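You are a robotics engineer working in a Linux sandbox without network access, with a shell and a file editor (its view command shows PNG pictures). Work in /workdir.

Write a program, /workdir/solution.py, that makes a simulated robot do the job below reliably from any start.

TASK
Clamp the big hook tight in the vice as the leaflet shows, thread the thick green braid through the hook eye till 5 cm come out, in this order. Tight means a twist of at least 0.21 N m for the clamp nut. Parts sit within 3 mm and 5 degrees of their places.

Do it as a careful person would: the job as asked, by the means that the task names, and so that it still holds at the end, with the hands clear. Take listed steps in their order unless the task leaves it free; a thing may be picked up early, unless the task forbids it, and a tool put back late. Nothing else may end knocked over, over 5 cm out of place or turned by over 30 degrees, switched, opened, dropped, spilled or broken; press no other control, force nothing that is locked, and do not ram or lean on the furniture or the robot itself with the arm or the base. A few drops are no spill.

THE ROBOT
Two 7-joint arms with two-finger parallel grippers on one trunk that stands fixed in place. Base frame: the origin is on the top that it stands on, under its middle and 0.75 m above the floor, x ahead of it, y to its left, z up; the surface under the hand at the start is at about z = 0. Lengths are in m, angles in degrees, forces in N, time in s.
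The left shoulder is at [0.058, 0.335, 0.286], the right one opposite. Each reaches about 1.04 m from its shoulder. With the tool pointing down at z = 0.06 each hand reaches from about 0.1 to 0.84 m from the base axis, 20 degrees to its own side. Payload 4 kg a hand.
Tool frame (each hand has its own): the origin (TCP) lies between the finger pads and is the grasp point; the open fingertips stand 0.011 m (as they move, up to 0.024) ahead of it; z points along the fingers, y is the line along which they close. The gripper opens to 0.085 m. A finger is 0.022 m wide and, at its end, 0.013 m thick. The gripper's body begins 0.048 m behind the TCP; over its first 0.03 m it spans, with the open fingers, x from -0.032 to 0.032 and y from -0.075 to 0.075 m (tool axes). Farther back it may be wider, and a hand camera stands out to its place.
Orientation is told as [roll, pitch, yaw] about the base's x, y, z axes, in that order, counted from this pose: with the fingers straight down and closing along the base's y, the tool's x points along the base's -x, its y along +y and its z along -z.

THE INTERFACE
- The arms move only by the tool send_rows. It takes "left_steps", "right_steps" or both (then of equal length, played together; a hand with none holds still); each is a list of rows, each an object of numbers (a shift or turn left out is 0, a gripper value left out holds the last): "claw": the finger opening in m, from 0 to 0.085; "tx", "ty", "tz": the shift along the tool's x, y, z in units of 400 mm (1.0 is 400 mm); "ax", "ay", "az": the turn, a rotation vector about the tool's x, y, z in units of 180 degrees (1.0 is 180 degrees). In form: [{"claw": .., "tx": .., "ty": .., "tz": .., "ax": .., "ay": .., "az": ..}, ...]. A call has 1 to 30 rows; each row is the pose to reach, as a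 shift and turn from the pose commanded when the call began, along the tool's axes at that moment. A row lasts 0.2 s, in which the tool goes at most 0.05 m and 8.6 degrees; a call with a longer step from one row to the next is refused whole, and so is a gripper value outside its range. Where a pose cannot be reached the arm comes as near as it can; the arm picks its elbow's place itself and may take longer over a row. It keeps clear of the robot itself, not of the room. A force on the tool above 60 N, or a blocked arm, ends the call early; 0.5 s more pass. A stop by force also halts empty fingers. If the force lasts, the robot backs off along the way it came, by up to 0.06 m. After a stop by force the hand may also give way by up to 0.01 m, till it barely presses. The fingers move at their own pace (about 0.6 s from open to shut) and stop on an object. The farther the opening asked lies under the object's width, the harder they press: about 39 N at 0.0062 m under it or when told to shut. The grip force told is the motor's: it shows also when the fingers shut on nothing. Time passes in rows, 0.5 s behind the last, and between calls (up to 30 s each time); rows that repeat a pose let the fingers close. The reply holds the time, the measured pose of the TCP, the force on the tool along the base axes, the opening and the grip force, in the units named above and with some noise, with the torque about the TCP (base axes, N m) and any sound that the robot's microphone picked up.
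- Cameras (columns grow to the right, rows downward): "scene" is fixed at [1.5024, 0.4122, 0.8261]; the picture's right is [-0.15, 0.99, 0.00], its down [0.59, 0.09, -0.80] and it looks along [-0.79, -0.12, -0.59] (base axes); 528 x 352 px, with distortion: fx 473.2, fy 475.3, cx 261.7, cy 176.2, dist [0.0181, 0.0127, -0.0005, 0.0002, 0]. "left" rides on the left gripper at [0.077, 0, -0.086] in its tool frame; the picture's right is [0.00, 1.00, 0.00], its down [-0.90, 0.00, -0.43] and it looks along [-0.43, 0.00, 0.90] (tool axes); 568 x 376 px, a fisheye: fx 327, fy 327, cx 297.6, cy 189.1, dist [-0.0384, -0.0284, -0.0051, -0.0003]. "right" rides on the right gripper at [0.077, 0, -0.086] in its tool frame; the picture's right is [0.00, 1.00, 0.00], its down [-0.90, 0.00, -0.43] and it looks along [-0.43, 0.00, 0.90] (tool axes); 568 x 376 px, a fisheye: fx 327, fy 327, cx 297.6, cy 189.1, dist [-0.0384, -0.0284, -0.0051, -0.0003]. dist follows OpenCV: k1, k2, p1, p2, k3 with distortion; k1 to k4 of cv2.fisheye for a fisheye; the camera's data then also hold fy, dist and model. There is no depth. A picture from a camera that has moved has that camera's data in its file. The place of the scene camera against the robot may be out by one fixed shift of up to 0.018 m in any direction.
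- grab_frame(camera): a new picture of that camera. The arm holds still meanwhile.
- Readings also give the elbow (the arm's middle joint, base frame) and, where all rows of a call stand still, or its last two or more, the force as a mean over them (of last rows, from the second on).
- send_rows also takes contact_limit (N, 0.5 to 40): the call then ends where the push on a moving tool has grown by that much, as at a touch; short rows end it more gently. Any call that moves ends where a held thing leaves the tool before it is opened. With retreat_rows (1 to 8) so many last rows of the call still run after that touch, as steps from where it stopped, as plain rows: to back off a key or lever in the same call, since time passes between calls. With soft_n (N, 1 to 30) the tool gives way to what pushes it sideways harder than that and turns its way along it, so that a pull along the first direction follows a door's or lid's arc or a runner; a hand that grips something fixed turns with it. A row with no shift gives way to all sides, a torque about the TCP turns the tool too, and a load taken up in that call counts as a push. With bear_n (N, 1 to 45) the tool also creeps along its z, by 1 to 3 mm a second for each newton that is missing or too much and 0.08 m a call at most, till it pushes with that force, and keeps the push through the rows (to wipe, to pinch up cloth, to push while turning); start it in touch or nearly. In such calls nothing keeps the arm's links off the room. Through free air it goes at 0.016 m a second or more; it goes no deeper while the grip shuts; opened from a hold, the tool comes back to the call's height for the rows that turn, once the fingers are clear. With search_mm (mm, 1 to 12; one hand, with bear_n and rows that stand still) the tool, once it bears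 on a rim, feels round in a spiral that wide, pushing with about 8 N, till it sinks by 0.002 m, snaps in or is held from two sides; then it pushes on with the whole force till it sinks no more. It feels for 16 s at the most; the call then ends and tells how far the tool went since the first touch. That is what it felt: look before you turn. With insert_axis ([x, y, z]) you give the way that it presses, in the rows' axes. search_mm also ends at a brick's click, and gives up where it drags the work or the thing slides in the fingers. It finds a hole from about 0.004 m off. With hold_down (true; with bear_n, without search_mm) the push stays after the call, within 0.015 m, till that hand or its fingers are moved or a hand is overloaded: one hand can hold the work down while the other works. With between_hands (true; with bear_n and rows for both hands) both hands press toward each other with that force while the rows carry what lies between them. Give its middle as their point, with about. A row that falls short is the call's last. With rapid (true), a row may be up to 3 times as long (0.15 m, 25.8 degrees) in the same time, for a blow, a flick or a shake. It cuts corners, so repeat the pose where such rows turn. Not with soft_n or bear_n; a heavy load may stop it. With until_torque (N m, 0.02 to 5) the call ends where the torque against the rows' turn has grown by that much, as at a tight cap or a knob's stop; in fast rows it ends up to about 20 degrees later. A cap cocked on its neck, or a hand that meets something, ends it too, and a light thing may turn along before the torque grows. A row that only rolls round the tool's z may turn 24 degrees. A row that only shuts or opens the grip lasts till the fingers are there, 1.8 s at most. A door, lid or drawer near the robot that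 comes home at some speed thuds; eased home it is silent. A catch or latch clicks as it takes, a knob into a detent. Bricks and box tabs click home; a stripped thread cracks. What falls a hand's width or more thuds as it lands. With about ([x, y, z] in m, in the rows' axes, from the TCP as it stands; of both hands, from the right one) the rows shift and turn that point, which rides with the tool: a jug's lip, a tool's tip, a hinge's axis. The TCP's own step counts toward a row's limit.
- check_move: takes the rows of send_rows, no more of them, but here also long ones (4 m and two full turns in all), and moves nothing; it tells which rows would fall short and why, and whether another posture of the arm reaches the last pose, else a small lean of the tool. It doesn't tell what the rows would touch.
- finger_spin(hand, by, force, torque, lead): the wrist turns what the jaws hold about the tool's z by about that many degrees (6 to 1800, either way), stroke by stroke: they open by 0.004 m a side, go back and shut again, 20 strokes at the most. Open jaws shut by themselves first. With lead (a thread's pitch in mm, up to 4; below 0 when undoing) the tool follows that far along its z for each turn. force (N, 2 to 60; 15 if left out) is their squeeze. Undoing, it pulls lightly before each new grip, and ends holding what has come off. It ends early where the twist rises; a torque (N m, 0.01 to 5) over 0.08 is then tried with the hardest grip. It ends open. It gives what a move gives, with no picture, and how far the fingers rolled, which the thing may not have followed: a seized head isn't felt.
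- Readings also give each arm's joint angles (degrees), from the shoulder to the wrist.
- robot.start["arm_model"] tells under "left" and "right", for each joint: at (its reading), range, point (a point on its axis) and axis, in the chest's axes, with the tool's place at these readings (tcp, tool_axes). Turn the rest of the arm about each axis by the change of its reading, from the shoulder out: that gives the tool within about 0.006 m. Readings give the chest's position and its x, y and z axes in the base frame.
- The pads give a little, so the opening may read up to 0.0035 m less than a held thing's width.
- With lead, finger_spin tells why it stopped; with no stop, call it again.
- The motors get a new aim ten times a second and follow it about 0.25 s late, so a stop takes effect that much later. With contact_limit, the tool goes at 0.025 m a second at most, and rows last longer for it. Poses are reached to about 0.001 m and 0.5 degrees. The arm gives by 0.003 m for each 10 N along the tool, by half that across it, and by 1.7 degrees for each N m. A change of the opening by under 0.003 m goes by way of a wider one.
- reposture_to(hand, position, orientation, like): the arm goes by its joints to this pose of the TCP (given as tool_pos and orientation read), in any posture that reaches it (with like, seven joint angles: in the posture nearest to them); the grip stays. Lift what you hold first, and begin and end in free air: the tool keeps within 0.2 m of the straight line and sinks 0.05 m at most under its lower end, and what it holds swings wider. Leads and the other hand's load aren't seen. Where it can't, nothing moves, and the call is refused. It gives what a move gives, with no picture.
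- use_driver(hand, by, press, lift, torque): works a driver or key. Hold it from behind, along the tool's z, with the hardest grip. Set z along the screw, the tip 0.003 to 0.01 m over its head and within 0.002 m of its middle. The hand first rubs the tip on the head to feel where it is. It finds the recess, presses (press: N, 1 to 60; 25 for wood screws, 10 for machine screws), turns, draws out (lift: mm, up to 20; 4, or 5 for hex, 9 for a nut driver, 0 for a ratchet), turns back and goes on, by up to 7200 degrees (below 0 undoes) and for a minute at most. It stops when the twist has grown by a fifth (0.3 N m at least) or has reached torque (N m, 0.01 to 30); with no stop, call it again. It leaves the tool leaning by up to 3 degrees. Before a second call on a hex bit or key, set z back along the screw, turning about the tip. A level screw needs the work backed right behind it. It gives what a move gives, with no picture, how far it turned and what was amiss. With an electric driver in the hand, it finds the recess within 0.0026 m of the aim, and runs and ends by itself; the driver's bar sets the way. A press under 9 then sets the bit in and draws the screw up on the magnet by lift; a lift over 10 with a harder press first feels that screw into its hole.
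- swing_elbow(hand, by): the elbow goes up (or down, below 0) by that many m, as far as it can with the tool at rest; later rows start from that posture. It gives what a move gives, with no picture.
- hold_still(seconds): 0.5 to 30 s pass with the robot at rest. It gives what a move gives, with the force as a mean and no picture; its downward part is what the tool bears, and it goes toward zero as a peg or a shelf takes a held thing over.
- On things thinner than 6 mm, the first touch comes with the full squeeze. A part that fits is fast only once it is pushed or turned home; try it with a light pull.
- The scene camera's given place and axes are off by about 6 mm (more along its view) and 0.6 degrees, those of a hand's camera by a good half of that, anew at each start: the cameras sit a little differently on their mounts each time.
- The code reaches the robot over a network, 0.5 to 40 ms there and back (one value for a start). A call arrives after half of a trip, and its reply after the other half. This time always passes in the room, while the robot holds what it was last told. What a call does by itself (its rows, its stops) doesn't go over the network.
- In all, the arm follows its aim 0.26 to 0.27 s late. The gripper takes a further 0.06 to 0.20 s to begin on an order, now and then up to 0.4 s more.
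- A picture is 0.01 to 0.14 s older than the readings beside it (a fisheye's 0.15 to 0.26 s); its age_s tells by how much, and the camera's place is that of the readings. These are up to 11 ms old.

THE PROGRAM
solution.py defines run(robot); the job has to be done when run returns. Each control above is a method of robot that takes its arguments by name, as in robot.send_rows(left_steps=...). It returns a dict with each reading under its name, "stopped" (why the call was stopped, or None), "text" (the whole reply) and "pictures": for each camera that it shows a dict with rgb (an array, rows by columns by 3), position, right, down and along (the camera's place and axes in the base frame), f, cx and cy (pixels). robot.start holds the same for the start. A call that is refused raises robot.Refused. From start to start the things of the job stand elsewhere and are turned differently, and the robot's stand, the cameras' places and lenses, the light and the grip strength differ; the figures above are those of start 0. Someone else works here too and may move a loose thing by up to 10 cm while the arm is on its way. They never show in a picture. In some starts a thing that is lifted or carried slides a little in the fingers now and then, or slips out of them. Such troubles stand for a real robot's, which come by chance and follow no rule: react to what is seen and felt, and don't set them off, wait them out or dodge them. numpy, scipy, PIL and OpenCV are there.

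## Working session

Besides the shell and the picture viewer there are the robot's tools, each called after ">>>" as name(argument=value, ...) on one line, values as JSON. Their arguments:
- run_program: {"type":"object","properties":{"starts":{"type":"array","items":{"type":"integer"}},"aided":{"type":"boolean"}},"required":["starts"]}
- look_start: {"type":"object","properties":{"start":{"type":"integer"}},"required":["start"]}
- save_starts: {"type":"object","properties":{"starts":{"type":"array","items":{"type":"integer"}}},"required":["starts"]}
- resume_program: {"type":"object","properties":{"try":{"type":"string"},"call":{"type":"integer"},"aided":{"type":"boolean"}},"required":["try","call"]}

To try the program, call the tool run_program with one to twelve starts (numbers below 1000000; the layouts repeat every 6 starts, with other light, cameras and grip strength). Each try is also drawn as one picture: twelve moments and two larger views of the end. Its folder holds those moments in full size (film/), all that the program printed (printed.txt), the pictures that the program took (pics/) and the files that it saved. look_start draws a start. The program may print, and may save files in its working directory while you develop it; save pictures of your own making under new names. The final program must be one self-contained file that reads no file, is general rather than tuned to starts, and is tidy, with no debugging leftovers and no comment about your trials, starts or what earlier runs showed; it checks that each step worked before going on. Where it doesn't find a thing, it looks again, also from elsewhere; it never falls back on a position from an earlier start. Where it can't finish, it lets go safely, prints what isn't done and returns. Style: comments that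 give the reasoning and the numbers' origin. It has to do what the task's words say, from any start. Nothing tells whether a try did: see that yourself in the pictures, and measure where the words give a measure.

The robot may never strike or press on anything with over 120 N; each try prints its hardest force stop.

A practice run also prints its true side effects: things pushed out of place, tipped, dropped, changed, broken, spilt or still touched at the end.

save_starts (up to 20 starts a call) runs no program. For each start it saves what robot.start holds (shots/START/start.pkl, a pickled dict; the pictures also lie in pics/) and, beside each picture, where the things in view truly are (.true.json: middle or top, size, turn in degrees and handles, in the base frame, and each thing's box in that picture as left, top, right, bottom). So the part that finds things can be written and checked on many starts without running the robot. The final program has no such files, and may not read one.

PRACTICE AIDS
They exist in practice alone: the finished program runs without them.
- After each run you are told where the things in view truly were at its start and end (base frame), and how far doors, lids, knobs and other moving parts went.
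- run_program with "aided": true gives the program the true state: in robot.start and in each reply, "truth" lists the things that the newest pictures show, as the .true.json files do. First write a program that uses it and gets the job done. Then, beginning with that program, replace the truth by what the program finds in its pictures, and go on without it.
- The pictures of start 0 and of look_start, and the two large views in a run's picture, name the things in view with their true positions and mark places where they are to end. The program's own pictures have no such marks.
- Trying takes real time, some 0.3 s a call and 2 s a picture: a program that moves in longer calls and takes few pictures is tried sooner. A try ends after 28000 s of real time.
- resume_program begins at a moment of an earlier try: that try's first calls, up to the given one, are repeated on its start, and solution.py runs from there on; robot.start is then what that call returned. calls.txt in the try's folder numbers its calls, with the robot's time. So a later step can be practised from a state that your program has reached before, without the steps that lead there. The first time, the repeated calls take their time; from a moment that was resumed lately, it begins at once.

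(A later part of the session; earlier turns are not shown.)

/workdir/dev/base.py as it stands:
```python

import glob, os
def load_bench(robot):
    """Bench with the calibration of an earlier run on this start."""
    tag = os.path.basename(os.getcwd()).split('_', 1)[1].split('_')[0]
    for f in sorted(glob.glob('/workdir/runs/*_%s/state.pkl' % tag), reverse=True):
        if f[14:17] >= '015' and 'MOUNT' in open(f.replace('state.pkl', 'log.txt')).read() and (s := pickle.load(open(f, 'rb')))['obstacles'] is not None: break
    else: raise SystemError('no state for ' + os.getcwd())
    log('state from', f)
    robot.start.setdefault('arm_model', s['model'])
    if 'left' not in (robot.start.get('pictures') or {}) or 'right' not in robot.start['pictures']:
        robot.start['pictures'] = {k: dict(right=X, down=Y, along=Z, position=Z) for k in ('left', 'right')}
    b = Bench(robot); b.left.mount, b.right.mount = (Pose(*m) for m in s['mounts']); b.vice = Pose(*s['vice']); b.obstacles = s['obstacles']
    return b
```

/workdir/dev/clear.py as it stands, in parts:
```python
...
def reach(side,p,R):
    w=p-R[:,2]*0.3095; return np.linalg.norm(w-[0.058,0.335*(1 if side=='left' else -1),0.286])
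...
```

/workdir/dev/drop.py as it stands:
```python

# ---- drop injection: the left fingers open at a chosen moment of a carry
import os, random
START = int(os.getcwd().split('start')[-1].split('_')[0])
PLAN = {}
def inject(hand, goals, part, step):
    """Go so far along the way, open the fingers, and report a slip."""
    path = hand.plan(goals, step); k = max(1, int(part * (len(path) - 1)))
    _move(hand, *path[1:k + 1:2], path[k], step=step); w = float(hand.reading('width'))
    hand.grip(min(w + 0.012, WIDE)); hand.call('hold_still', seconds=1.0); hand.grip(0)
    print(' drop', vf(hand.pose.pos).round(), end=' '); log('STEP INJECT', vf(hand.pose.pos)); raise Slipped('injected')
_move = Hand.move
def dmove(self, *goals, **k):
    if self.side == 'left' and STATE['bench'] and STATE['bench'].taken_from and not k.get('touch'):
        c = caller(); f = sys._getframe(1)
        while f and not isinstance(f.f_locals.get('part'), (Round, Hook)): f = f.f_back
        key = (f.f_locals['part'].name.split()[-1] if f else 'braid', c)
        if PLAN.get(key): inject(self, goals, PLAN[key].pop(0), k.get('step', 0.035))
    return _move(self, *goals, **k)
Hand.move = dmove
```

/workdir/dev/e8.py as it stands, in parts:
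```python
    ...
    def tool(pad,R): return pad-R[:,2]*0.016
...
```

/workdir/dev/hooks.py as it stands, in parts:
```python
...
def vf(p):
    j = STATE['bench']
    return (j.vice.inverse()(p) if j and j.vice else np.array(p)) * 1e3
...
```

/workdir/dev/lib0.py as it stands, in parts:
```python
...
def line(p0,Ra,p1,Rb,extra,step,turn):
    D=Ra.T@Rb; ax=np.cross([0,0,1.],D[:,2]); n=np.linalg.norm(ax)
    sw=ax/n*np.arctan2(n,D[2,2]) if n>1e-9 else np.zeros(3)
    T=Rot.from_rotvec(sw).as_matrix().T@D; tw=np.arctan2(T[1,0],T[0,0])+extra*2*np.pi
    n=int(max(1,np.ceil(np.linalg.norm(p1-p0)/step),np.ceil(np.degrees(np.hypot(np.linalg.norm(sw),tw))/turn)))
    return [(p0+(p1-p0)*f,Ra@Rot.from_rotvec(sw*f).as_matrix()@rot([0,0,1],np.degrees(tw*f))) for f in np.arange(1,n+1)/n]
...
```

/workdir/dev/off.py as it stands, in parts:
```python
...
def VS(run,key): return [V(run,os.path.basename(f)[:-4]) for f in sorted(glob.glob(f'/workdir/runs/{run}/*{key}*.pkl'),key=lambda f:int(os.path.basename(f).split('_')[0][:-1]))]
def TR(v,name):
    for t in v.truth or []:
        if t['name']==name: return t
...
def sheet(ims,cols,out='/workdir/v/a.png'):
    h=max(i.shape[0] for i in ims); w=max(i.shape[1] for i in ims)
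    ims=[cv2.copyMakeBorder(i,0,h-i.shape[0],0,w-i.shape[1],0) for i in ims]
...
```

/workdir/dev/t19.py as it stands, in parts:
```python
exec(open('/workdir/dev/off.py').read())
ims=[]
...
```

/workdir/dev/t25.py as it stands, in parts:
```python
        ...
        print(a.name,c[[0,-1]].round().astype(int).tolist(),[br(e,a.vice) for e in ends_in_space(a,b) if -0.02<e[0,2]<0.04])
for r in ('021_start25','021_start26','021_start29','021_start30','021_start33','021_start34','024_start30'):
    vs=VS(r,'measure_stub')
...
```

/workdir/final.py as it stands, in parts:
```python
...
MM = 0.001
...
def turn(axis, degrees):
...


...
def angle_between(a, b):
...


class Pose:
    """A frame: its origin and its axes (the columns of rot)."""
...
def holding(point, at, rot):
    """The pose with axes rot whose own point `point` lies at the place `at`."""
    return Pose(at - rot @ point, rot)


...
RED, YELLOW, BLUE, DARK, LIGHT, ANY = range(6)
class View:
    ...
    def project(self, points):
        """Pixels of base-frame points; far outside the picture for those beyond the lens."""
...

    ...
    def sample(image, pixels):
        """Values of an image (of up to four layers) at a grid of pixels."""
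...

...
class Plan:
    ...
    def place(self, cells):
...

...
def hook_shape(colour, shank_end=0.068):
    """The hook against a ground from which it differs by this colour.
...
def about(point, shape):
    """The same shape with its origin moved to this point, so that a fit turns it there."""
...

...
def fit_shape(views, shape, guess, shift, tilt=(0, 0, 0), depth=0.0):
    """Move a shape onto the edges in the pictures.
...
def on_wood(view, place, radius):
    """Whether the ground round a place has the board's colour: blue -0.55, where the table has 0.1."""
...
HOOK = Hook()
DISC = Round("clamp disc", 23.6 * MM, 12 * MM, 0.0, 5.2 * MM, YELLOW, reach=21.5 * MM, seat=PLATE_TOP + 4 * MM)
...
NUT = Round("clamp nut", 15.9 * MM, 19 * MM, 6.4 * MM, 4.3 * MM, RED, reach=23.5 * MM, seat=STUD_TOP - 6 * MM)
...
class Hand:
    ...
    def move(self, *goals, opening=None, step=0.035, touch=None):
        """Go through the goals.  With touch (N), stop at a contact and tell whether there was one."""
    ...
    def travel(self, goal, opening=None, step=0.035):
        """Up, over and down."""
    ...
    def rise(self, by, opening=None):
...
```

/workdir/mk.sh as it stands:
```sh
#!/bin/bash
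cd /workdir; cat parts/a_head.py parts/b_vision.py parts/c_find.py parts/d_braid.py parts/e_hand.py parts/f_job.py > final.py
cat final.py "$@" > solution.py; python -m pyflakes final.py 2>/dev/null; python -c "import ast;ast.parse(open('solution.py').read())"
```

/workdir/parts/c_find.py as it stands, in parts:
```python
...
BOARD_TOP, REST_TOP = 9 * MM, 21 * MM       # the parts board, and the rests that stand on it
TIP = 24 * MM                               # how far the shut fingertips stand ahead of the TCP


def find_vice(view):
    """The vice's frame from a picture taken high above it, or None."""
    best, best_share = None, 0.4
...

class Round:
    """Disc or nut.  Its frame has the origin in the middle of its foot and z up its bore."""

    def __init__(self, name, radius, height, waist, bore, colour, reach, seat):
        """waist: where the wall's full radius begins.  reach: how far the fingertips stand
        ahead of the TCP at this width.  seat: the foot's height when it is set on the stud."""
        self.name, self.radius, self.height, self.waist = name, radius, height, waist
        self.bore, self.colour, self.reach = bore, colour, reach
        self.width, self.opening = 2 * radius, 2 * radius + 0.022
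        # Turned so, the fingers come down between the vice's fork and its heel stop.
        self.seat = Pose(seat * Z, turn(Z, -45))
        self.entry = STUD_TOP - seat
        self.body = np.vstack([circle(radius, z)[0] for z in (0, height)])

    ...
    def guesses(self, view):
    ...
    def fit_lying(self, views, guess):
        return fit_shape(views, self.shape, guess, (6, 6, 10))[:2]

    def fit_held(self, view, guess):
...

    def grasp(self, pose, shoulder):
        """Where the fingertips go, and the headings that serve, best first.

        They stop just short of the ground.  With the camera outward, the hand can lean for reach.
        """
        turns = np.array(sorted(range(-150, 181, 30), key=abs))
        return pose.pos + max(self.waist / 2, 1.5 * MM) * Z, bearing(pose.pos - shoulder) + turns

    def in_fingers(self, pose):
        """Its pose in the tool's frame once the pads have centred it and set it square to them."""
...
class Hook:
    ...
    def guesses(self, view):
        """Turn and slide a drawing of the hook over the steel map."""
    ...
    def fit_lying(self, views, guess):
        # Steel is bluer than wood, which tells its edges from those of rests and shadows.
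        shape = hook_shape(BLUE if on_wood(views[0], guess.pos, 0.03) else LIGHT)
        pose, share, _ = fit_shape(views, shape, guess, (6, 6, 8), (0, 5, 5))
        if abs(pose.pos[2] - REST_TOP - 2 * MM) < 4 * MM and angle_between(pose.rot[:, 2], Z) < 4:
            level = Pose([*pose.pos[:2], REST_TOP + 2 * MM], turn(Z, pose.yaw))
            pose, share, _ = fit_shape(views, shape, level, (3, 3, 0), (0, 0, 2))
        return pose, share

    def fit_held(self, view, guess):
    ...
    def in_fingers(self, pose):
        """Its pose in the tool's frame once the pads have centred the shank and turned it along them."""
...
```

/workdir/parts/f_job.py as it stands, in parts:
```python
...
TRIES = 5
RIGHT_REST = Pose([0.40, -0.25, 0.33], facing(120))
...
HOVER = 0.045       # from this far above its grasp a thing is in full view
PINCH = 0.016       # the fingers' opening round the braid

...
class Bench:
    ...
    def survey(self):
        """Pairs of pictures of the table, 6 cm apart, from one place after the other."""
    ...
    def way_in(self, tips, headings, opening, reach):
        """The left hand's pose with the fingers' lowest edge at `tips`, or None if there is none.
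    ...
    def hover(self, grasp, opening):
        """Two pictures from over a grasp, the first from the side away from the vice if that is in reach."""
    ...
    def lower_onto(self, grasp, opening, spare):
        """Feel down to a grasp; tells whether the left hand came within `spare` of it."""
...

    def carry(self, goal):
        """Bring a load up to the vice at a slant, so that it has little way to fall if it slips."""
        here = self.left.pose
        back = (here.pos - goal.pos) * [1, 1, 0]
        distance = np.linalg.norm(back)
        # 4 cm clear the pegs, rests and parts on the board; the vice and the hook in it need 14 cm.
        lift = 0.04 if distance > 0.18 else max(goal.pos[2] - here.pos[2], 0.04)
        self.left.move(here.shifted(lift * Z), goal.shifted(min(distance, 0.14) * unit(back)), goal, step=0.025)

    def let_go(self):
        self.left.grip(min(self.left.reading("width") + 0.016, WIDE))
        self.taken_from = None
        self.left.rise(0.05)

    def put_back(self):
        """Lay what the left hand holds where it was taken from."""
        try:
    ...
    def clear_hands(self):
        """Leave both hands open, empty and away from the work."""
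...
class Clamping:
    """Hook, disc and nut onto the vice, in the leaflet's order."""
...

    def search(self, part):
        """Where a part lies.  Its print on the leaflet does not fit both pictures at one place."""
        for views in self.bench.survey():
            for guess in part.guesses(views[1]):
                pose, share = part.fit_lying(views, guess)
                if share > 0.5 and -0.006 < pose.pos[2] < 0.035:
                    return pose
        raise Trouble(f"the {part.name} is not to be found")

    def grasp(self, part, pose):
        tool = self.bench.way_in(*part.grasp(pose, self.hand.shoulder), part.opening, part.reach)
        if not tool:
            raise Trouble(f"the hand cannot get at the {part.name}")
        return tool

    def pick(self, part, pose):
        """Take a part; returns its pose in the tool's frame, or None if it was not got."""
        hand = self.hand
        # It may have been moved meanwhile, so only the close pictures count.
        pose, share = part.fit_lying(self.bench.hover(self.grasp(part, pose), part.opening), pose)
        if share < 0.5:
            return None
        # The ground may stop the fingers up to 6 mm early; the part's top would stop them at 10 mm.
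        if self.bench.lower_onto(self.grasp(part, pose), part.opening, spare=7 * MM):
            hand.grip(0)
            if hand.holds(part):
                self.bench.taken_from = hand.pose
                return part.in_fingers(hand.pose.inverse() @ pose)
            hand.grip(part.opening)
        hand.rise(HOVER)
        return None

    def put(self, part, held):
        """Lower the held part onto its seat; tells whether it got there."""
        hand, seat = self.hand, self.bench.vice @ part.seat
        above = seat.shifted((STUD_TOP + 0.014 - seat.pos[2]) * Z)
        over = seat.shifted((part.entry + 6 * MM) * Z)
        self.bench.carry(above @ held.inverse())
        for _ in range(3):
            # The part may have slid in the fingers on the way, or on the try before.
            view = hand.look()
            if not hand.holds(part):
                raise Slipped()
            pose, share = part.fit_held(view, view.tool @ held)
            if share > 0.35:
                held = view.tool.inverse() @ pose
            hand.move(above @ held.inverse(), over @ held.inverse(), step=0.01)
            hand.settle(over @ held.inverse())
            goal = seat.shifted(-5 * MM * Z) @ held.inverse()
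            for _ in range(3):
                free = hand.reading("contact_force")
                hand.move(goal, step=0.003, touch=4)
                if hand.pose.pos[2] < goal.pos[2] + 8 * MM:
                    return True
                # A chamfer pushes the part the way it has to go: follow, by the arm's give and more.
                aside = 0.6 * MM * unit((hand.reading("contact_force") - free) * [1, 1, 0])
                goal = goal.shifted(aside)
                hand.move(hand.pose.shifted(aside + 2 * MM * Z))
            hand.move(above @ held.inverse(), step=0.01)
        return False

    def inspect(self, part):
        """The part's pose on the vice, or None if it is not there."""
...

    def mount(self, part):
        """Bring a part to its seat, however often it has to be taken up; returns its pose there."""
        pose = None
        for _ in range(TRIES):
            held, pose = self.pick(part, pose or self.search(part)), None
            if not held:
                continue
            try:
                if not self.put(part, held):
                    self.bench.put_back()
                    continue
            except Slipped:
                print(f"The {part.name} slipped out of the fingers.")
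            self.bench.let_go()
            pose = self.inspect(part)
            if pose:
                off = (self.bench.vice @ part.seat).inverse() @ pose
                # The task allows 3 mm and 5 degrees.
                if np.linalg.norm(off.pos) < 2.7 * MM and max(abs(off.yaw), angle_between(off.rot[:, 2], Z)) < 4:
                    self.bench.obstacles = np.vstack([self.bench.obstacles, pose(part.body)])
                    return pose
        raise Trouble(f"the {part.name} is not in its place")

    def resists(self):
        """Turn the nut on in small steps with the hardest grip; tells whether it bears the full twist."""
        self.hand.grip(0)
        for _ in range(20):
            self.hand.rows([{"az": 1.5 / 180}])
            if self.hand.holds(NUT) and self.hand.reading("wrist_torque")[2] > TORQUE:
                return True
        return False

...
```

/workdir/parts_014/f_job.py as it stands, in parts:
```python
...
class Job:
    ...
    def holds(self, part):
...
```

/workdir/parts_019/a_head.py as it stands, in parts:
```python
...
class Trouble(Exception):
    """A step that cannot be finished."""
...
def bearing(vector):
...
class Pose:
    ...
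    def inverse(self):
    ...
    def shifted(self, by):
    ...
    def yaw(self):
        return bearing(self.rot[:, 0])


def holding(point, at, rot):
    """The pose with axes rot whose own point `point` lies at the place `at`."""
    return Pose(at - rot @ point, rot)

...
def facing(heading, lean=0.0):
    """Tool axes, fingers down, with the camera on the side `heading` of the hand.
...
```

View /workdir/runs/027_start25/film.png

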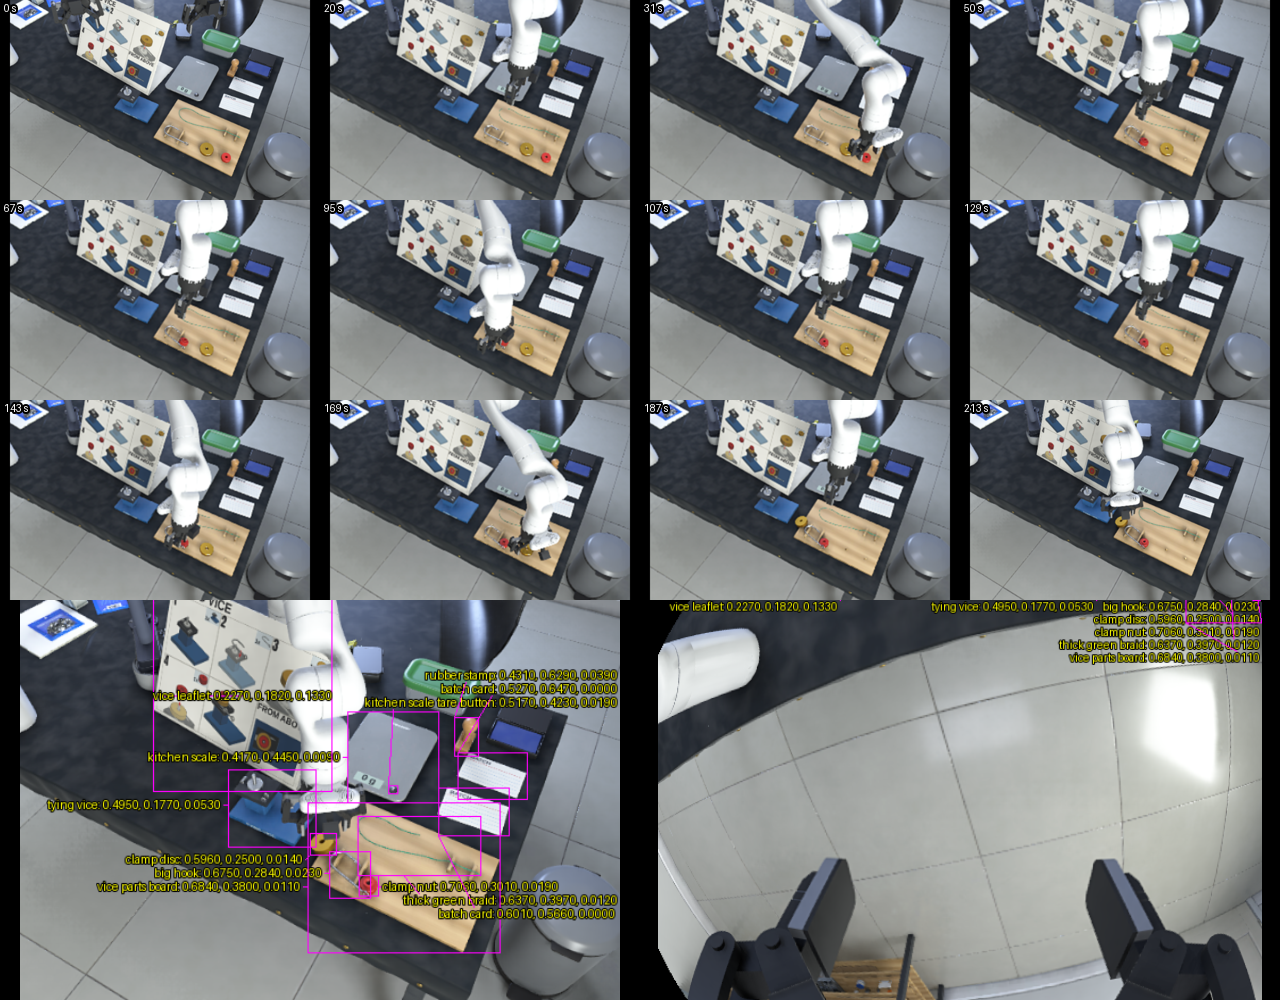

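```bash
cd /workdir; cat > dev/t30.py <<'E'
exec(open('/workdir/dev/off.py').read())
ims=[]
for run in ('021_start25','021_start26','021_start33','021_start34'):
    vs=VS(run,'search'); v=vs[1]
    xs,ys=np.meshgrid(np.arange(-60,500,1.0),np.arange(130,-170,-1.0))
    P=v.vice(np.dstack([xs,ys,0*xs+9])*MM); px=v.project(P)
    im=v.sample(v.rgb,px)[:,:,::-1].copy()
    for x in range(0,500,100): cv2.putText(im,str(x),(x+60,295),0,0.4,(0,255,255),1); cv2.line(im,(x+60,280),(x+60,299),(0,255,255))
    for y in range(-150,130,50): cv2.putText(im,str(y),(0,130-y),0,0.4,(0,255,255),1); cv2.line(im,(0,130-y),(40,130-y),(0,255,255))
    ims.append(im)
sheet(ims,2)
E
python dev/t30.py; grep -n -i 'slip\|left the' runs/014_start21/log.txt runs/015_start28/log.txt | cut -c1-250
```

```text
runs/014_start21/log.txt:95:  #100 put l send_r 131.2 [320.38 -63.61 160.  ] [  0.1   0.3 179.8] F [ 0.9 -0.1  2.1] T [0.   0.04 0.  ] w 0.0 24.9 q7 -3.8 stopped in row 7 (left hand): the held thing left the tool; the commanded pose is now the measur
runs/014_start21/log.txt:96:STEP put RAISED Trouble('stopped in row 7 (left hand): the held thing left the tool; the commanded pose is now the measured one')
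runs/015_start28/log.txt:104:  #109 carry l send_r 141.2 [247.32 -42.69 102.3 ] [  -0.2   -0.1 -179.4] F [-0.9 -0.7  0.7] T [ 0.08 -0.01  0.01] w 0.0004 30.4 q7 -11.9 row 8 (left hand): the held thing left the tool; the commanded pose is now  
runs/015_start28/log.txt:105:STEP carry RAISED Slipped('stopped in row 8 (left hand): the held thing left the tool; the commanded pose is now the measured one')
runs/015_start28/log.txt:106:STEP put RAISED Slipped('stopped in row 8 (left hand): the held thing left the tool; the commanded pose is now the measured one')Traceback (most recent call last):
  File "/workdir/dev/t30.py", line 4, in <module>
    vs=VS(run,'search'); v=vs[1]
                           ~~^^^
IndexError: list index out of range
```

View /workdir/v/a.png

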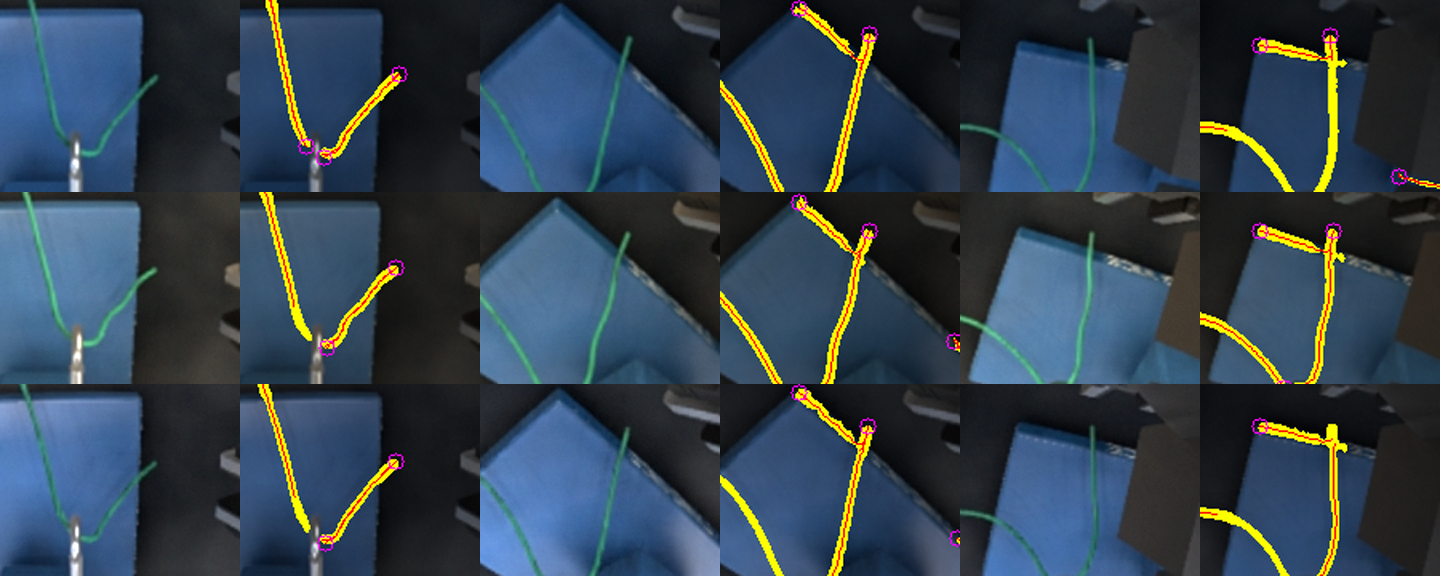

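```bash
cd /workdir; ls runs/021_start25/*.pkl | head -24 | tail -9; sed -i "s/vs=VS(run,'search')/vs=VS(run,'survey')/" dev/t30.py; python dev/t30.py
```

```text
runs/021_start25/16l_survey.pkl
runs/021_start25/17l_survey.pkl
runs/021_start25/18l_pick.pkl
runs/021_start25/19l_pick.pkl
runs/021_start25/20l_put.pkl
runs/021_start25/21l_inspect.pkl
runs/021_start25/22l_inspect.pkl
runs/021_start25/23l_inspect.pkl
runs/021_start25/24l_survey.pkl
```

View /workdir/v/a.png

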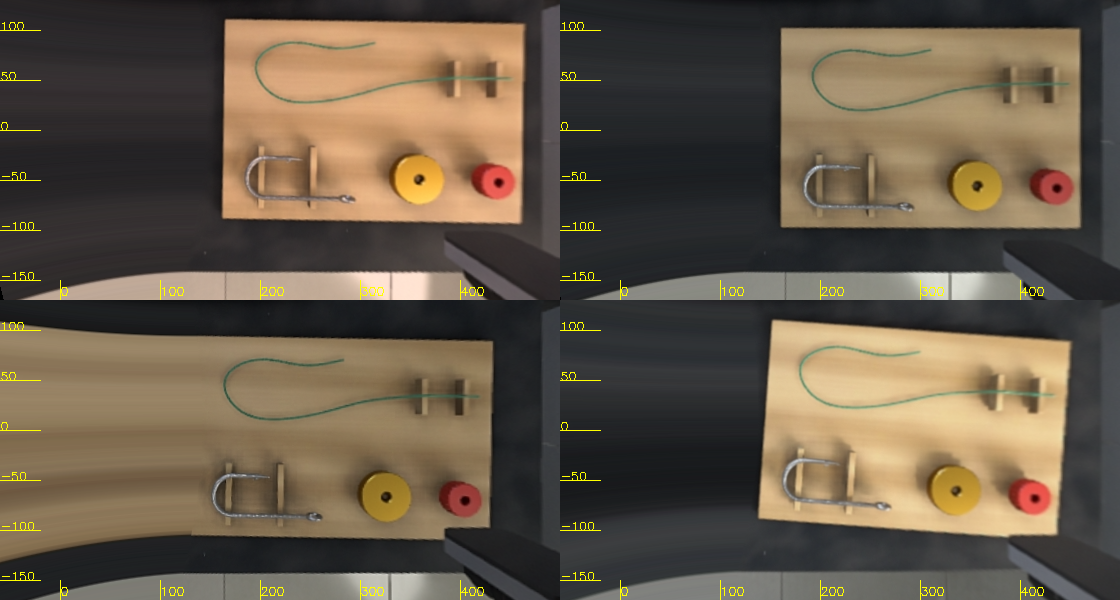

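```bash
cd /workdir; for s in 33; do grep -v 'look_twice\|survey\|^ pic' runs/027_start$s/log.txt | awk '/INJECT/{n++} n==3' | cut -c1-235 | head -20; done; echo; grep -v 'look_twice\|survey\|^ pic' runs/027_start26/log.txt | awk '/INJECT/{n++} n==3' | grep -v '^  #' | cut -c1-200 | head -12; for s in 25 26 33 34; do grep ' pic' runs/027_start$s/log.txt | awk '{printf "%s ",$2}'; echo; done
```

```text
STEP INJECT [176.55   0.9  137.2 ]
STEP carry RAISED Slipped('injected')
  #152 let_go l send_r 206.4 [176.55   0.9  137.2 ] [-0.4 -0.4 68.3] F [ 0.6 -0.3  0.3] T [-0.03  0.    0.05] w 0.0161 0.0 q7 91.6  
  #153 let_go l send_r 207.6 [176.84   1.18 186.9 ] [-0.4 -0.4 68.3] F [0.4 0.3 0.4] T [-0.01 -0.02  0.02] w 0.0161 0.1 q7 93.0  
STEP let_go  -> None #153
 FIT fit_lying big hook share 0.85 at [111.83 -10.24  17.26] moved [-4.85  1.72 -5.74] tilt 0.5 yaw 58.9 err [0.44 1.51 0.26] true tilt 1
STEP search big hook -> Pose[556.38 224.08  17.26] yaw 58.9 #166
  #167 pick l send_r 234.5 [190.22 -40.74 173.9 ] [ 0.1  0.  74.5] F [-0.1 -0.3  0.4] T [-0.01  0.01  0.  ] w 0.0249 0.0 q7 86.7  
  #168 pick l send_r 236.0 [184.08 -44.49  78.2 ] [ 0.2  0.1 59. ] F [ 0.7 -0.3 -0.1] T [0.   0.   0.01] w 0.0249 0.0 q7 97.4  
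  #171 pick l send_r 238.0 [177.41 -13.67  78.5 ] [-0.1 -0.1 58.6] F [ 1.  -0.6 -0.1] T [-0.01  0.06 -0.04] w 0.0249 0.1 q7 97.5  
 FIT fit_lying big hook share 0.53 at [111.84 -10.49  17.06] moved [-0.05 -0.24 -0.19] tilt 1.1 yaw 59.0 err [0.62 1.34 0.06] true tilt 1
  #174 pick l send_r 241.1 [176.77 -13.46  57.6 ] [ 0.  -0.1 59. ] F [-0.2 -0.1 -0.4] T [ 0.    0.01 -0.04] w 0.0249 0.1 q7 96.5  
  #175 pick l send_r 241.8 [177.27 -14.23  57.2 ] [ 0.  -0.1 59. ] F [-0.1 -0.4 -1.3] T [-0.02  0.   -0.01] w 0.0249 0.1 q7 96.5  
  #176 pick l send_r 242.6 [175.71 -14.24  56.1 ] [ 0.  -0.1 59. ] F [ 0.6  0.4 -0.2] T [ 0.01  0.05 -0.03] w 0.0249 0.1 q7 96.3  
  #177 pick l send_r 243.4 [177.06 -14.31  57.5 ] [-0.2  0.2 59.4] F [ 0.2 -1.7 -0.7] T [0.03 0.01 0.03] w 0.0249 0.1 q7 96.4  
  #178 pick l send_r 245.0 [176.56 -13.81  44.8 ] [-0.2  0.2 59.3] F [-0.2  0.1 -0.5] T [ 0.   -0.02  0.03] w 0.0249 0.0 q7 96.0 row 5 (left hand): the force on the tool changed by as much as was asked; t 
STEP lower_onto  -> False #178
  #179 pick l send_r 246.2 [176.49 -14.02  90.2 ] [-0.2  0.2 59.3] F [ 0.5 -0.7 -0.6] T [ 0.   -0.02 -0.01] w 0.0249 0.0 q7 97.3  
STEP pick big hook -> None #179
 FIT fit_lying clamp disc share 0.93 at [321.25 -63.88   7.43] moved [ 0.79  0.31 -1.57] tilt 0.0 yaw 0.0 err [ 0.45  0.13 -1.57] true tilt 0

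STEP INJECT [240.33 -73.77  99.3 ]
STEP carry RAISED Slipped('injected')
STEP let_go  -> None #118
 FIT fit_lying big hook share 0.37 at [198.12 -68.3   11.88] moved [ 0.1   2.39 -0.12] tilt 1.8 yaw 15.3 err [ 2.62 -0.67 -4.12] true tilt 17
 FIT fit_lying big hook share 0.49 at [197.92 -68.14   8.68] moved [-1.68  3.46  5.68] tilt 2.2 yaw 6.2 err [ 2.36 -0.7  -7.32] true tilt 17
 FIT fit_lying big hook share 0.39 at [197.06 -66.1   13.36] moved [0.68 0.91 1.36] tilt 0.0 yaw 8.0 err [ 0.32  0.13 -2.64] true tilt 17
 FIT fit_lying big hook share 0.38 at [192.81 -72.27   6.29] moved [ 3.56 -2.05  3.29] tilt 6.1 yaw 14.7 err [ 1.66 -7.23 -9.71] true tilt 17
 FIT fit_lying big hook share 0.43 at [198.43 -66.73  15.01] moved [ 0.15  0.86 -7.99] tilt 3.3 yaw 9.0 err [ 1.73  0.66 -0.99] true tilt 17
 FIT fit_lying big hook share 0.43 at [198.34 -66.79  14.31] moved [ 1.25 -0.51  2.31] tilt 3.5 yaw 8.9 err [ 1.71  0.55 -1.69] true tilt 17
 FIT fit_lying big hook share 0.43 at [198.37 -66.7   14.21] moved [ 1.4  -1.54 11.21] tilt 3.0 yaw 8.7 err [ 1.67  0.64 -1.79] true tilt 17
 FIT fit_lying big hook share 0.37 at [196.6  -68.42  23.  ] moved [ 2.34  1.   -0.  ] tilt 0.0 yaw 9.0 err [ 1.63 -1.83  7.  ] true tilt 17
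STEP search RAISED Trouble('the big hook is not to be found')
01l_survey 02l_survey pick pick 03l_pick pick 04l_pick pick pick pick pick pick pick pick 05l_survey 06l_survey pick pick 07l_pick pick 08l_pick pick 09l_survey 10l_survey pick pick 11l_pick pick 12l_pick pick 13l_survey 14l_survey pick 15l_pick pick 16l_pick pick pick pick pick pick pick pick 17l_survey 18l_survey pick 19l_pick pick 20l_pick pick pick pick pick pick pick pick 21l_survey 22l_survey pick 23l_pick pick 24l_pick pick pick pick pick pick pick pick 25l_survey 26l_survey pick pick 27l_pick pick 28l_pick pick pick pick pick pick pick pick 29l_survey 30l_survey pick 31l_pick pick 32l_pick pick 33l_survey 34l_survey pick 35l_pick pick 36l_pick pick 
01l_survey 02l_survey pick pick 03l_pick pick 04l_pick pick pick pick pick pick pick pick 05l_survey 06l_survey pick pick 07l_pick pick 08l_pick pick pick pick pick pick pick pick 09l_survey 10l_survey pick pick 11l_pick pick 12l_pick pick pick pick pick pick pick pick 13l_survey 14l_survey pick 15l_pick pick 16l_pick pick pick pick pick pick pick pick 17l_survey 18l_survey pick 19l_pick pick 20l_pick pick pick pick pick pick pick pick 21l_survey 22l_survey 23l_survey 24l_survey 25l_survey 26l_survey 27l_survey 28l_survey 29l_survey 30l_survey 31l_survey 32l_survey 33l_survey 34l_survey pick pick 35l_pick pick 36l_pick pick pick pick pick pick pick pick 37l_survey 38l_survey 39l_survey 40l_survey pick 41l_pick pick 42l_pick pick 43l_survey 44l_survey 45l_survey 46l_survey pick 47l_pick pick 48l_pick pick 
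01l_survey 02l_survey pick pick 03l_pick pick 04l_pick pick pick pick pick pick pick pick 05l_survey 06l_survey 07l_survey 08l_survey 09l_survey 10l_survey 11l_survey 12l_survey pick 13l_pick pick 14l_pick pick 15l_survey 16l_survey 17l_survey 18l_survey 19l_survey 20l_survey 21l_survey 22l_survey 23l_survey 24l_survey 25l_survey 26l_survey 27l_survey 28l_survey pick 29l_pick pick 30l_pick pick pick pick pick pick pick pick 31l_survey 32l_survey 33l_survey 34l_survey pick 35l_pick pick 36l_pick pick pick pick pick pick pick 37l_survey 38l_survey 39l_survey 40l_survey pick pick 41l_pick pick 42l_pick pick pick pick pick pick pick pick 43l_survey 44l_survey pick pick 45l_pick pick 46l_pick pick pick pick pick pick pick pick 47l_survey 48l_survey pick pick 49l_pick pick 50l_pick pick 51l_survey 52l_survey pick pick 53l_pick pick 54l_pick pick pick pick pick pick pick pick pick 
01l_survey 02l_survey pick pick 03l_pick pick 04l_pick pick pick pick pick pick pick 05l_survey 06l_survey pick pick 07l_pick pick 08l_pick pick 09l_survey 10l_survey pick pick 11l_pick pick 12l_pick pick pick pick pick pick pick pick 13l_survey 14l_survey pick 15l_pick pick 16l_pick pick pick pick pick pick 17l_survey 18l_survey 19l_survey 20l_survey 21l_survey 22l_survey 23l_survey 24l_survey 25l_survey 26l_survey 27l_survey 28l_survey 29l_survey 30l_survey pick pick 31l_pick pick 32l_pick pick pick pick pick pick pick pick 33l_survey 34l_survey pick 35l_pick pick 36l_pick pick pick pick pick pick pick pick 37l_survey 38l_survey 39l_survey 40l_survey pick 41l_pick pick 42l_pick pick pick pick pick pick pick pick 
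```

```bash
cd /workdir; cat > dev/t31.py <<'E'
exec(open('/workdir/dev/off.py').read())
def pairs(run):
    vs=VS(run,'l_'); vs=[v for v in vs if 'survey' in v.name or 'pick' in v.name]
    return [(vs[i],vs[i+1]) for i in range(0,len(vs)-1,2)]
seen=set()
for run in ('027_start25','027_start26','027_start33','027_start34'):
    for a,b in pairs(run):
        for part in (DISC,NUT,HOOK):
            t=TR(b,part.name)
            if not t or not TR(a,part.name): continue
            c=np.array(t['centre']); kind=b.name.split('_')[-1]
            if kind=='pick' and np.linalg.norm((b.tool.pos-c)[:2])>0.045: continue
            key=(run,part.name,tuple((c*200).round()),kind)
            if key in seen or (t['tilt']==0 and kind=='survey'): continue
            seen.add(key)
            if part is HOOK:
                g=holding(np.array([0.0323,-0.0005,0]),c+[0.002,-0.001,-0.003],turn(Z,t['yaw']+2)); shape=hook_shape(BLUE if on_wood(a,g.pos,0.03) else LIGHT)
                p0,s0,_=fit_shape([a,b],shape,g,(6,6,8),(0,5,5)); p1,s1,_=fit_shape([a,b],about(np.array([0.03,0,0]),shape),p0@Pose([0.03,0,0]),(4,4,10),(20,18,5))
                cen=p1.pos
            else:
                g=Pose([c[0]+0.002,c[1]-0.001,0.009]); p0,s0,_=fit_shape([a,b],part.shape,g,(6,6,10))
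                p1,s1,_=fit_shape([a,b],about(part.height/2*Z,part.shape),p0@Pose(part.height/2*Z),(3,3,8),(25,25,0)); cen=p1.pos
            print(b.name,part.name,'true tilt',t['tilt'],'level %.2f'%s0,'free %.2f tilt %.0f'%(s1,angle_between(p1.rot[:,2],Z)),(cen-c)*1e3)
E
python dev/t31.py
```

```text
start25 04l_pick clamp nut true tilt 0 level 0.97 free 0.97 tilt 0 [-0.4  -0.23 -1.1 ]
start25 06l_survey clamp nut true tilt 148 level 0.58 free 0.61 tilt 7 [-0.51 -1.12 -4.78]
start25 08l_pick clamp nut true tilt 148 level 0.44 free 0.53 tilt 23 [-1.97 -0.55 -9.37]
start25 08l_pick big hook true tilt 0 level 0.48 free 0.50 tilt 3 [-1.87 -0.55  0.89]
start25 18l_survey clamp nut true tilt 180 level 0.69 free 0.81 tilt 14 [-1.75 -0.92 -2.78]
start25 20l_pick clamp nut true tilt 180 level 0.48 free 0.68 tilt 12 [ 1.    0.91 -6.68]
start25 28l_pick clamp disc true tilt 0 level 0.88 free 0.91 tilt 2 [1.15 0.15 1.26]
start25 30l_survey clamp disc true tilt 21 level 0.54 free 0.62 tilt 20 [ 0.25 -0.17  0.37]
start25 32l_pick clamp disc true tilt 21 level 0.26 free 0.91 tilt 22 [ 1.08 -0.35  1.16]
start26 04l_pick clamp nut true tilt 0 level 0.97 free 0.97 tilt 0 [-0.17 -0.44 -1.22]
start26 08l_pick clamp nut true tilt 0 level 0.88 free 0.87 tilt 0 [ 0.27  0.16 -0.89]
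start26 08l_pick big hook true tilt 0 level 0.62 free 0.64 tilt 3 [-2.   -2.73  0.25]
start26 20l_pick big hook true tilt 0 level 0.54 free 0.52 tilt 3 [-1.6  -0.79  1.8 ]
start26 22l_survey big hook true tilt 17 level 0.48 free 0.55 tilt 17 [-0.65 -2.79 -1.45]
start26 36l_pick clamp disc true tilt 0 level 0.91 free 0.91 tilt 0 [0.18 0.19 0.3 ]
start26 38l_survey clamp disc true tilt 20 level 0.64 free 0.65 tilt 13 [ 0.79  0.05 -1.02]
start26 38l_survey clamp nut true tilt 35 level 0.62 free 0.59 tilt 7 [ 0.9  -0.99 -1.99]
start26 38l_survey big hook true tilt 26 level 0.42 free 0.50 tilt 16 [-0.71  0.62  5.09]
start26 42l_pick clamp disc true tilt 20 level 0.36 free 0.77 tilt 19 [-0.25 -0.26 -0.47]
start26 42l_pick big hook true tilt 26 level 0.31 free 0.33 tilt 10 [-5.74 -1.51  4.53]
start33 04l_pick clamp nut true tilt 0 level 0.97 free 0.97 tilt 0 [ 0.52  0.23 -0.46]
start33 06l_survey clamp nut true tilt 90 level 0.34 free 0.38 tilt 6 [-4.36  2.51 -1.81]
start33 14l_pick clamp disc true tilt 0 level 0.54 free 0.54 tilt 0 [0.03 0.43 0.28]
start33 14l_pick clamp nut true tilt 90 level 0.27 free 0.29 tilt 12 [-5.34  3.68 -7.47]
start33 30l_pick big hook true tilt 0 level 0.72 free 0.71 tilt 2 [-1.5 -0.2  0.7]
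start33 32l_survey big hook true tilt 16 level 0.45 free 0.47 tilt 8 [ 0.16 -6.96 -3.88]
start33 36l_pick big hook true tilt 16 level 0.49 free 0.69 tilt 15 [ 0.04 -1.53  0.45]
start33 38l_survey big hook true tilt 1 level 0.34 free 0.35 tilt 5 [-3.91 -3.5  -2.26]
start33 42l_pick big hook true tilt 1 level 0.53 free 0.53 tilt 0 [-1.11 -0.38 -0.64]
start33 48l_survey clamp disc true tilt 17 level 0.73 free 0.87 tilt 16 [ 0.61 -0.1  -2.97]
start33 50l_pick clamp disc true tilt 0 level 0.73 free 0.72 tilt 1 [0.52 0.1  0.54]
start34 04l_pick clamp nut true tilt 0 level 0.96 free 0.96 tilt 0 [-0.12  0.07 -1.77]
start34 08l_pick clamp nut true tilt 0 level 0.93 free 0.93 tilt 1 [-0.1   0.35 -1.87]
start34 08l_pick big hook true tilt 0 level 0.60 free 0.58 tilt 1 [-1.79 -1.63 -0.12]
start34 18l_survey big hook true tilt 159 level 0.02 free 0.02 tilt 6 [10.66 -2.7   0.7 ]
start34 32l_pick clamp disc true tilt 0 level 0.93 free 0.93 tilt 1 [ 0.3   0.43 -0.01]
start34 36l_pick clamp disc true tilt 0 level 0.88 free 0.87 tilt 1 [ 0.07 -0.4   0.45]
start34 38l_survey clamp disc true tilt 180 level 0.53 free 0.58 tilt 5 [-0.69 -0.03 -0.27]
start34 38l_survey big hook true tilt 176 level 0.00 free 0.00 tilt 0 [ 3.04  1.11 -3.  ]
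start34 42l_pick clamp disc true tilt 180 level 0.89 free 0.91 tilt 0 [0.34 0.57 0.38]
```

```bash
cd /workdir; cp -r parts parts_027; python - <<'E'
import re
def sub(f,a,b):
    s=open(f).read(); assert s.count(a)==1,(f,a[:50],s.count(a)); open(f,'w').write(s.replace(a,b))
A,C,F='parts/a_head.py','parts/c_find.py','parts/f_job.py'
sub(A,'''        return bearing(self.rot[:, 0])
''','''        return bearing(self.rot[:, 0])

    @property
    def slant(self):
        return angle_between(self.rot[:, 2], Z)
''')
sub(C,'''stand ahead of the TCP


def find_vice''','''stand ahead of the TCP
ASLANT = 8                                  # on flat ground the hook's upright eye tips it by 5 degrees


def find_vice''')
sub(C,'''class Round:''','''def level_or_aslant(views, shape, middle, pose, share):
    """A fallen part may lie aslant on a rest or an edge.  That counts if it fits clearly better."""
    tipped, tipped_share, _ = fit_shape(views, about(middle, shape), pose @ Pose(middle), (4, 4, 10), (22, 22, 4))
    if tipped_share > share + 0.06 and tipped.slant > ASLANT:
        return tipped @ Pose(-middle), tipped_share
    return pose, share


class Round:''')
sub(C,'''z up its bore."""

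''','''z up its bore."""

    grip = np.zeros(3)

''')
sub(C,'''        return fit_shape(views, self.shape, guess, (6, 6, 10))[:2]
''','''        pose, share, _ = fit_shape(views, self.shape, Pose(guess.pos), (6, 6, 10))
        return level_or_aslant(views, self.shape, self.height / 2 * Z, pose, share)
''')
sub(C,'''    def grasp(self, pose, shoulder):
        """Where the fingertips go, and the headings that serve, best first.

        They stop just short of the ground.  With the camera outward, the hand can lean for reach.
        """
        turns = np.array(sorted(range(-150, 181, 30), key=abs))
        return pose.pos + max(self.waist / 2, 1.5 * MM) * Z, bearing(pose.pos - shoulder) + turns
''','''    def grasp(self, pose, shoulder, attempt):
        """Where the fingertips go, and the headings that serve, best first.

        They stop just short of the ground.  With the camera outward, the hand can lean for reach.
        A part that lies aslant is taken by its level diameter.  Each attempt comes from another side.
        """
        heading = bearing(pose.pos - shoulder) if pose.slant < ASLANT else bearing(pose.rot[:, 2]) + 45
        turns = np.array(sorted(range(-150, 181, 30), key=abs)) - 45 * attempt
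        return pose(max(self.waist / 2, 1.5 * MM) * Z), heading + turns
''')
sub(C,'''        if abs(pose.pos[2] - REST_TOP - 2 * MM) < 4 * MM and angle_between(pose.rot[:, 2], Z) < 4:
            level = Pose([*pose.pos[:2], REST_TOP + 2 * MM], turn(Z, pose.yaw))
            pose, share, _ = fit_shape(views, shape, level, (3, 3, 0), (0, 0, 2))
        return pose, share
''','''        if abs(pose.pos[2] - REST_TOP - 2 * MM) < 4 * MM and pose.slant < 4:
            level = Pose([*pose.pos[:2], REST_TOP + 2 * MM], turn(Z, pose.yaw))
            pose, share, _ = fit_shape(views, shape, level, (3, 3, 0), (0, 0, 2))
        return level_or_aslant(views, shape, 0.03 * X, pose, share)
''')
sub(C,'''    def grasp(self, pose, shoulder):
        """The fingertips go 8 mm under the shank, and the camera over the bend."""
        return pose(self.grip) - 8 * MM * Z, [pose.yaw + 180]
''','''    def grasp(self, pose, shoulder, attempt):
        """The fingertips go 8 mm under the shank, and the camera over the bend.

        Where something keeps them from their place, later attempts take hold nearer to the bend.
        """
        back = (0, 0, 0.024, 0.048)[attempt % 4]
        return pose(self.grip - back * X) - 8 * MM * Z, [pose.yaw + 180]
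''')
sub(F,'''PINCH = 0.016 ''','''LOW = 0.065         # at this TCP height a load passes 12 mm over the tallest thing on the board
PINCH = 0.016 ''')
s=open(F).read()
a=s.index('    def carry(self, goal):'); b=s.index('    def let_go(self):')
s=s[:a]+'''    def carry(self, goal):
        """Bring a load to its place over the vice, keeping it low and over free ground on the way.

        The vice's axis runs over the board's free middle, well away from the table's edge.
        The vice and the hook in it need 13 cm of room.
        """
        here, goal = (self.vice.inverse() @ pose for pose in (self.left.pose, goal))
        run, lane = here.pos[0] - goal.pos[0], Pose([goal.pos[0], goal.pos[1] + 0.01, LOW], goal.rot)
        if run > 0.16:
            way = [Pose([*here.pos[:2], LOW], here.rot), Pose(lane.pos + max(run - 0.05, 0.16) * X, here.rot),
                   lane.shifted(0.16 * X), goal.shifted(0.13 * X)]
        else:
            way = [Pose([*here.pos[:2], goal.pos[2]], here.rot)]
        self.left.move(*(self.vice @ pose for pose in way + [goal]), step=0.025)

'''+s[b:]
a=s.index('    def search(self, part):'); b=s.index('    def put(self, part, held):')
s=s[:a]+'''    def search(self, part):
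        """Where a part lies.  Its print on the leaflet does not fit both pictures at one place."""
        best, best_share = None, 0.35
        for views in self.bench.survey():
            for guess in part.guesses(views[1]):
                pose, share = part.fit_lying(views, guess)
                if share > best_share and -0.006 < pose.pos[2] < 0.035:
                    best, best_share = pose, share
            if best_share > 0.5:
                break
        if not best:
            raise Trouble(f"the {part.name} is not to be found")
        return best

    def grasp(self, part, pose, attempt):
        tool = self.bench.way_in(*part.grasp(pose, self.hand.shoulder, attempt), part.opening, part.reach)
        if not tool:
            raise Trouble(f"the hand cannot get at the {part.name}")
        return tool

    def pick(self, part, pose, attempt):
        """Take a part; returns its pose in the tool's frame, or None if it was not got."""
        hand = self.hand
        # It may have been moved meanwhile, so only the close pictures count.
        pose, share = part.fit_lying(self.bench.hover(self.grasp(part, pose, attempt), part.opening), pose)
        if share < 0.45:
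            return None
        # The ground may stop the fingers up to 6 mm early; the part's top would stop them at 10 mm.
        if self.bench.lower_onto(self.grasp(part, pose, attempt), part.opening, spare=7 * MM):
            hand.grip(0)
            if hand.holds(part):
                self.bench.taken_from = hand.pose
                return part.in_fingers(hand.pose.inverse() @ pose)
            hand.grip(part.opening)
        hand.rise(HOVER)
        return None

    def set_down(self, part, held):
        """Lay the held part level on the board's free middle, from where it can be taken properly."""
        goal = self.bench.vice @ Pose([0.25, 0.005, BOARD_TOP], turn(Z, 0 if part is HOOK else -90)) @ held.inverse()
        self.hand.travel(goal.shifted(0.03 * Z), step=0.025)
        self.hand.move(goal, step=0.005, touch=4)
        self.bench.let_go()

'''+s[b:]
a=s.index('    def mount(self, part):'); b=s.index('    def resists(self):')
s=s[:a]+'''    def mount(self, part):
        """Bring a part to its seat, however often it has to be taken up; returns its pose there."""
        pose, attempt = None, 0
        for _ in range(2 * TRIES):
            try:
                held = self.pick(part, pose or self.search(part), attempt)
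                pose, attempt = None, 1 if held else attempt + 1
                if not held:
                    continue
                awkward = (self.hand.pose @ held).slant > ASLANT or abs(held(part.grip)[0]) > 0.012
                if awkward or not self.put(part, held):
                    self.set_down(part, held)
                    continue
            except Slipped:
                print(f"The {part.name} slipped out of the fingers.")
            self.bench.let_go()
            pose = self.inspect(part)
            if pose:
                off = (self.bench.vice @ part.seat).inverse() @ pose
                # The task allows 3 mm and 5 degrees.
                if np.linalg.norm(off.pos) < 2.7 * MM and max(abs(off.yaw), off.slant) < 4:
                    self.bench.obstacles = np.vstack([self.bench.obstacles, pose(part.body)])
                    return pose
        raise Trouble(f"the {part.name} is not in its place")

'''+s[b:]
open(F,'w').write(s)
E
grep -h 'FIT fit_lying big hook' runs/021_*/log.txt runs/015_*/log.txt | awk '{printf "%s ",$6}'; echo
cat > dev/x6.py <<'E'
def _run(robot):
    """Clamping with a drop of every part at a random place of its first carry."""
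    b = load_bench(robot); c = Clamping(b); L = b.left; rnd = random.Random(START + 1000 * SEED)
    b.right.rise(0.07); b.right.move(RIGHT_REST); L.rise(0.06); L.move(b.vice @ Pose([0.3, 0.05, 0.3], facing(180)))
    _search = Clamping.search
    def search(self, part):
        try: return _search(self, part)
        finally:
            t = STATE['truth'].get(part.name); print('|', t and (vf(t['centre']).round().astype(int).tolist(), t['tilt']), end='')
    Clamping.search = search
    for part in (HOOK, DISC, NUT):
        PLAN[(part.name.split()[-1], 'carry')] = [rnd.uniform(0.15, 0.8)]
        print(part.name, end=' ')
        try: c.mount(part); print(' MOUNTED')
        except Trouble as e:
            print(' FAILED', e)
            if b.taken_from: b.put_back()
    b.clear_hands()
SEED = 0
E
./mk.sh dev/hooks.py dev/base.py dev/drop.py dev/x6.py
```

```text
0.76 0.68 0.79 0.70 0.75 0.64 0.82 0.56 0.75 0.63 0.76 0.64 0.86 0.58 0.78 0.66 0.82 0.67 0.76 0.61 0.77 0.71 0.74 0.58 
```

```bash
cd /workdir; python - <<'E'
def sub(f,a,b):
    s=open(f).read(); assert s.count(a)==1,(f,a[:50],s.count(a)); open(f,'w').write(s.replace(a,b))
C='parts/c_find.py'
sub(C,'''        heading = bearing(pose.pos - shoulder) if pose.slant < ASLANT else bearing(pose.rot[:, 2]) + 45
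        turns = np.array(sorted(range(-150, 181, 30), key=abs)) - 45 * attempt
        return pose(max(self.waist / 2, 1.5 * MM) * Z), heading + turns
''','''        outward = (pose.pos - shoulder) * [1, 1, 0]
        heading = bearing(outward) - 45 * attempt
        if pose.slant > ASLANT and attempt < 2:
            heading = bearing(pose.rot[:, 2] * np.sign(pose.rot[:, 2] @ outward))
        return pose(max(self.waist / 2, 1.5 * MM) * Z), heading + np.array(sorted(range(-150, 181, 30), key=abs))
''')
sub(C,'''A part that lies aslant is taken by its level diameter.  Each attempt comes from another side.''','''Each attempt comes from another side; a part that lies aslant is first tried by its level diameter.''')
E
./mk.sh dev/hooks.py dev/base.py dev/drop.py dev/x6.py
```

```text
(no output)
```

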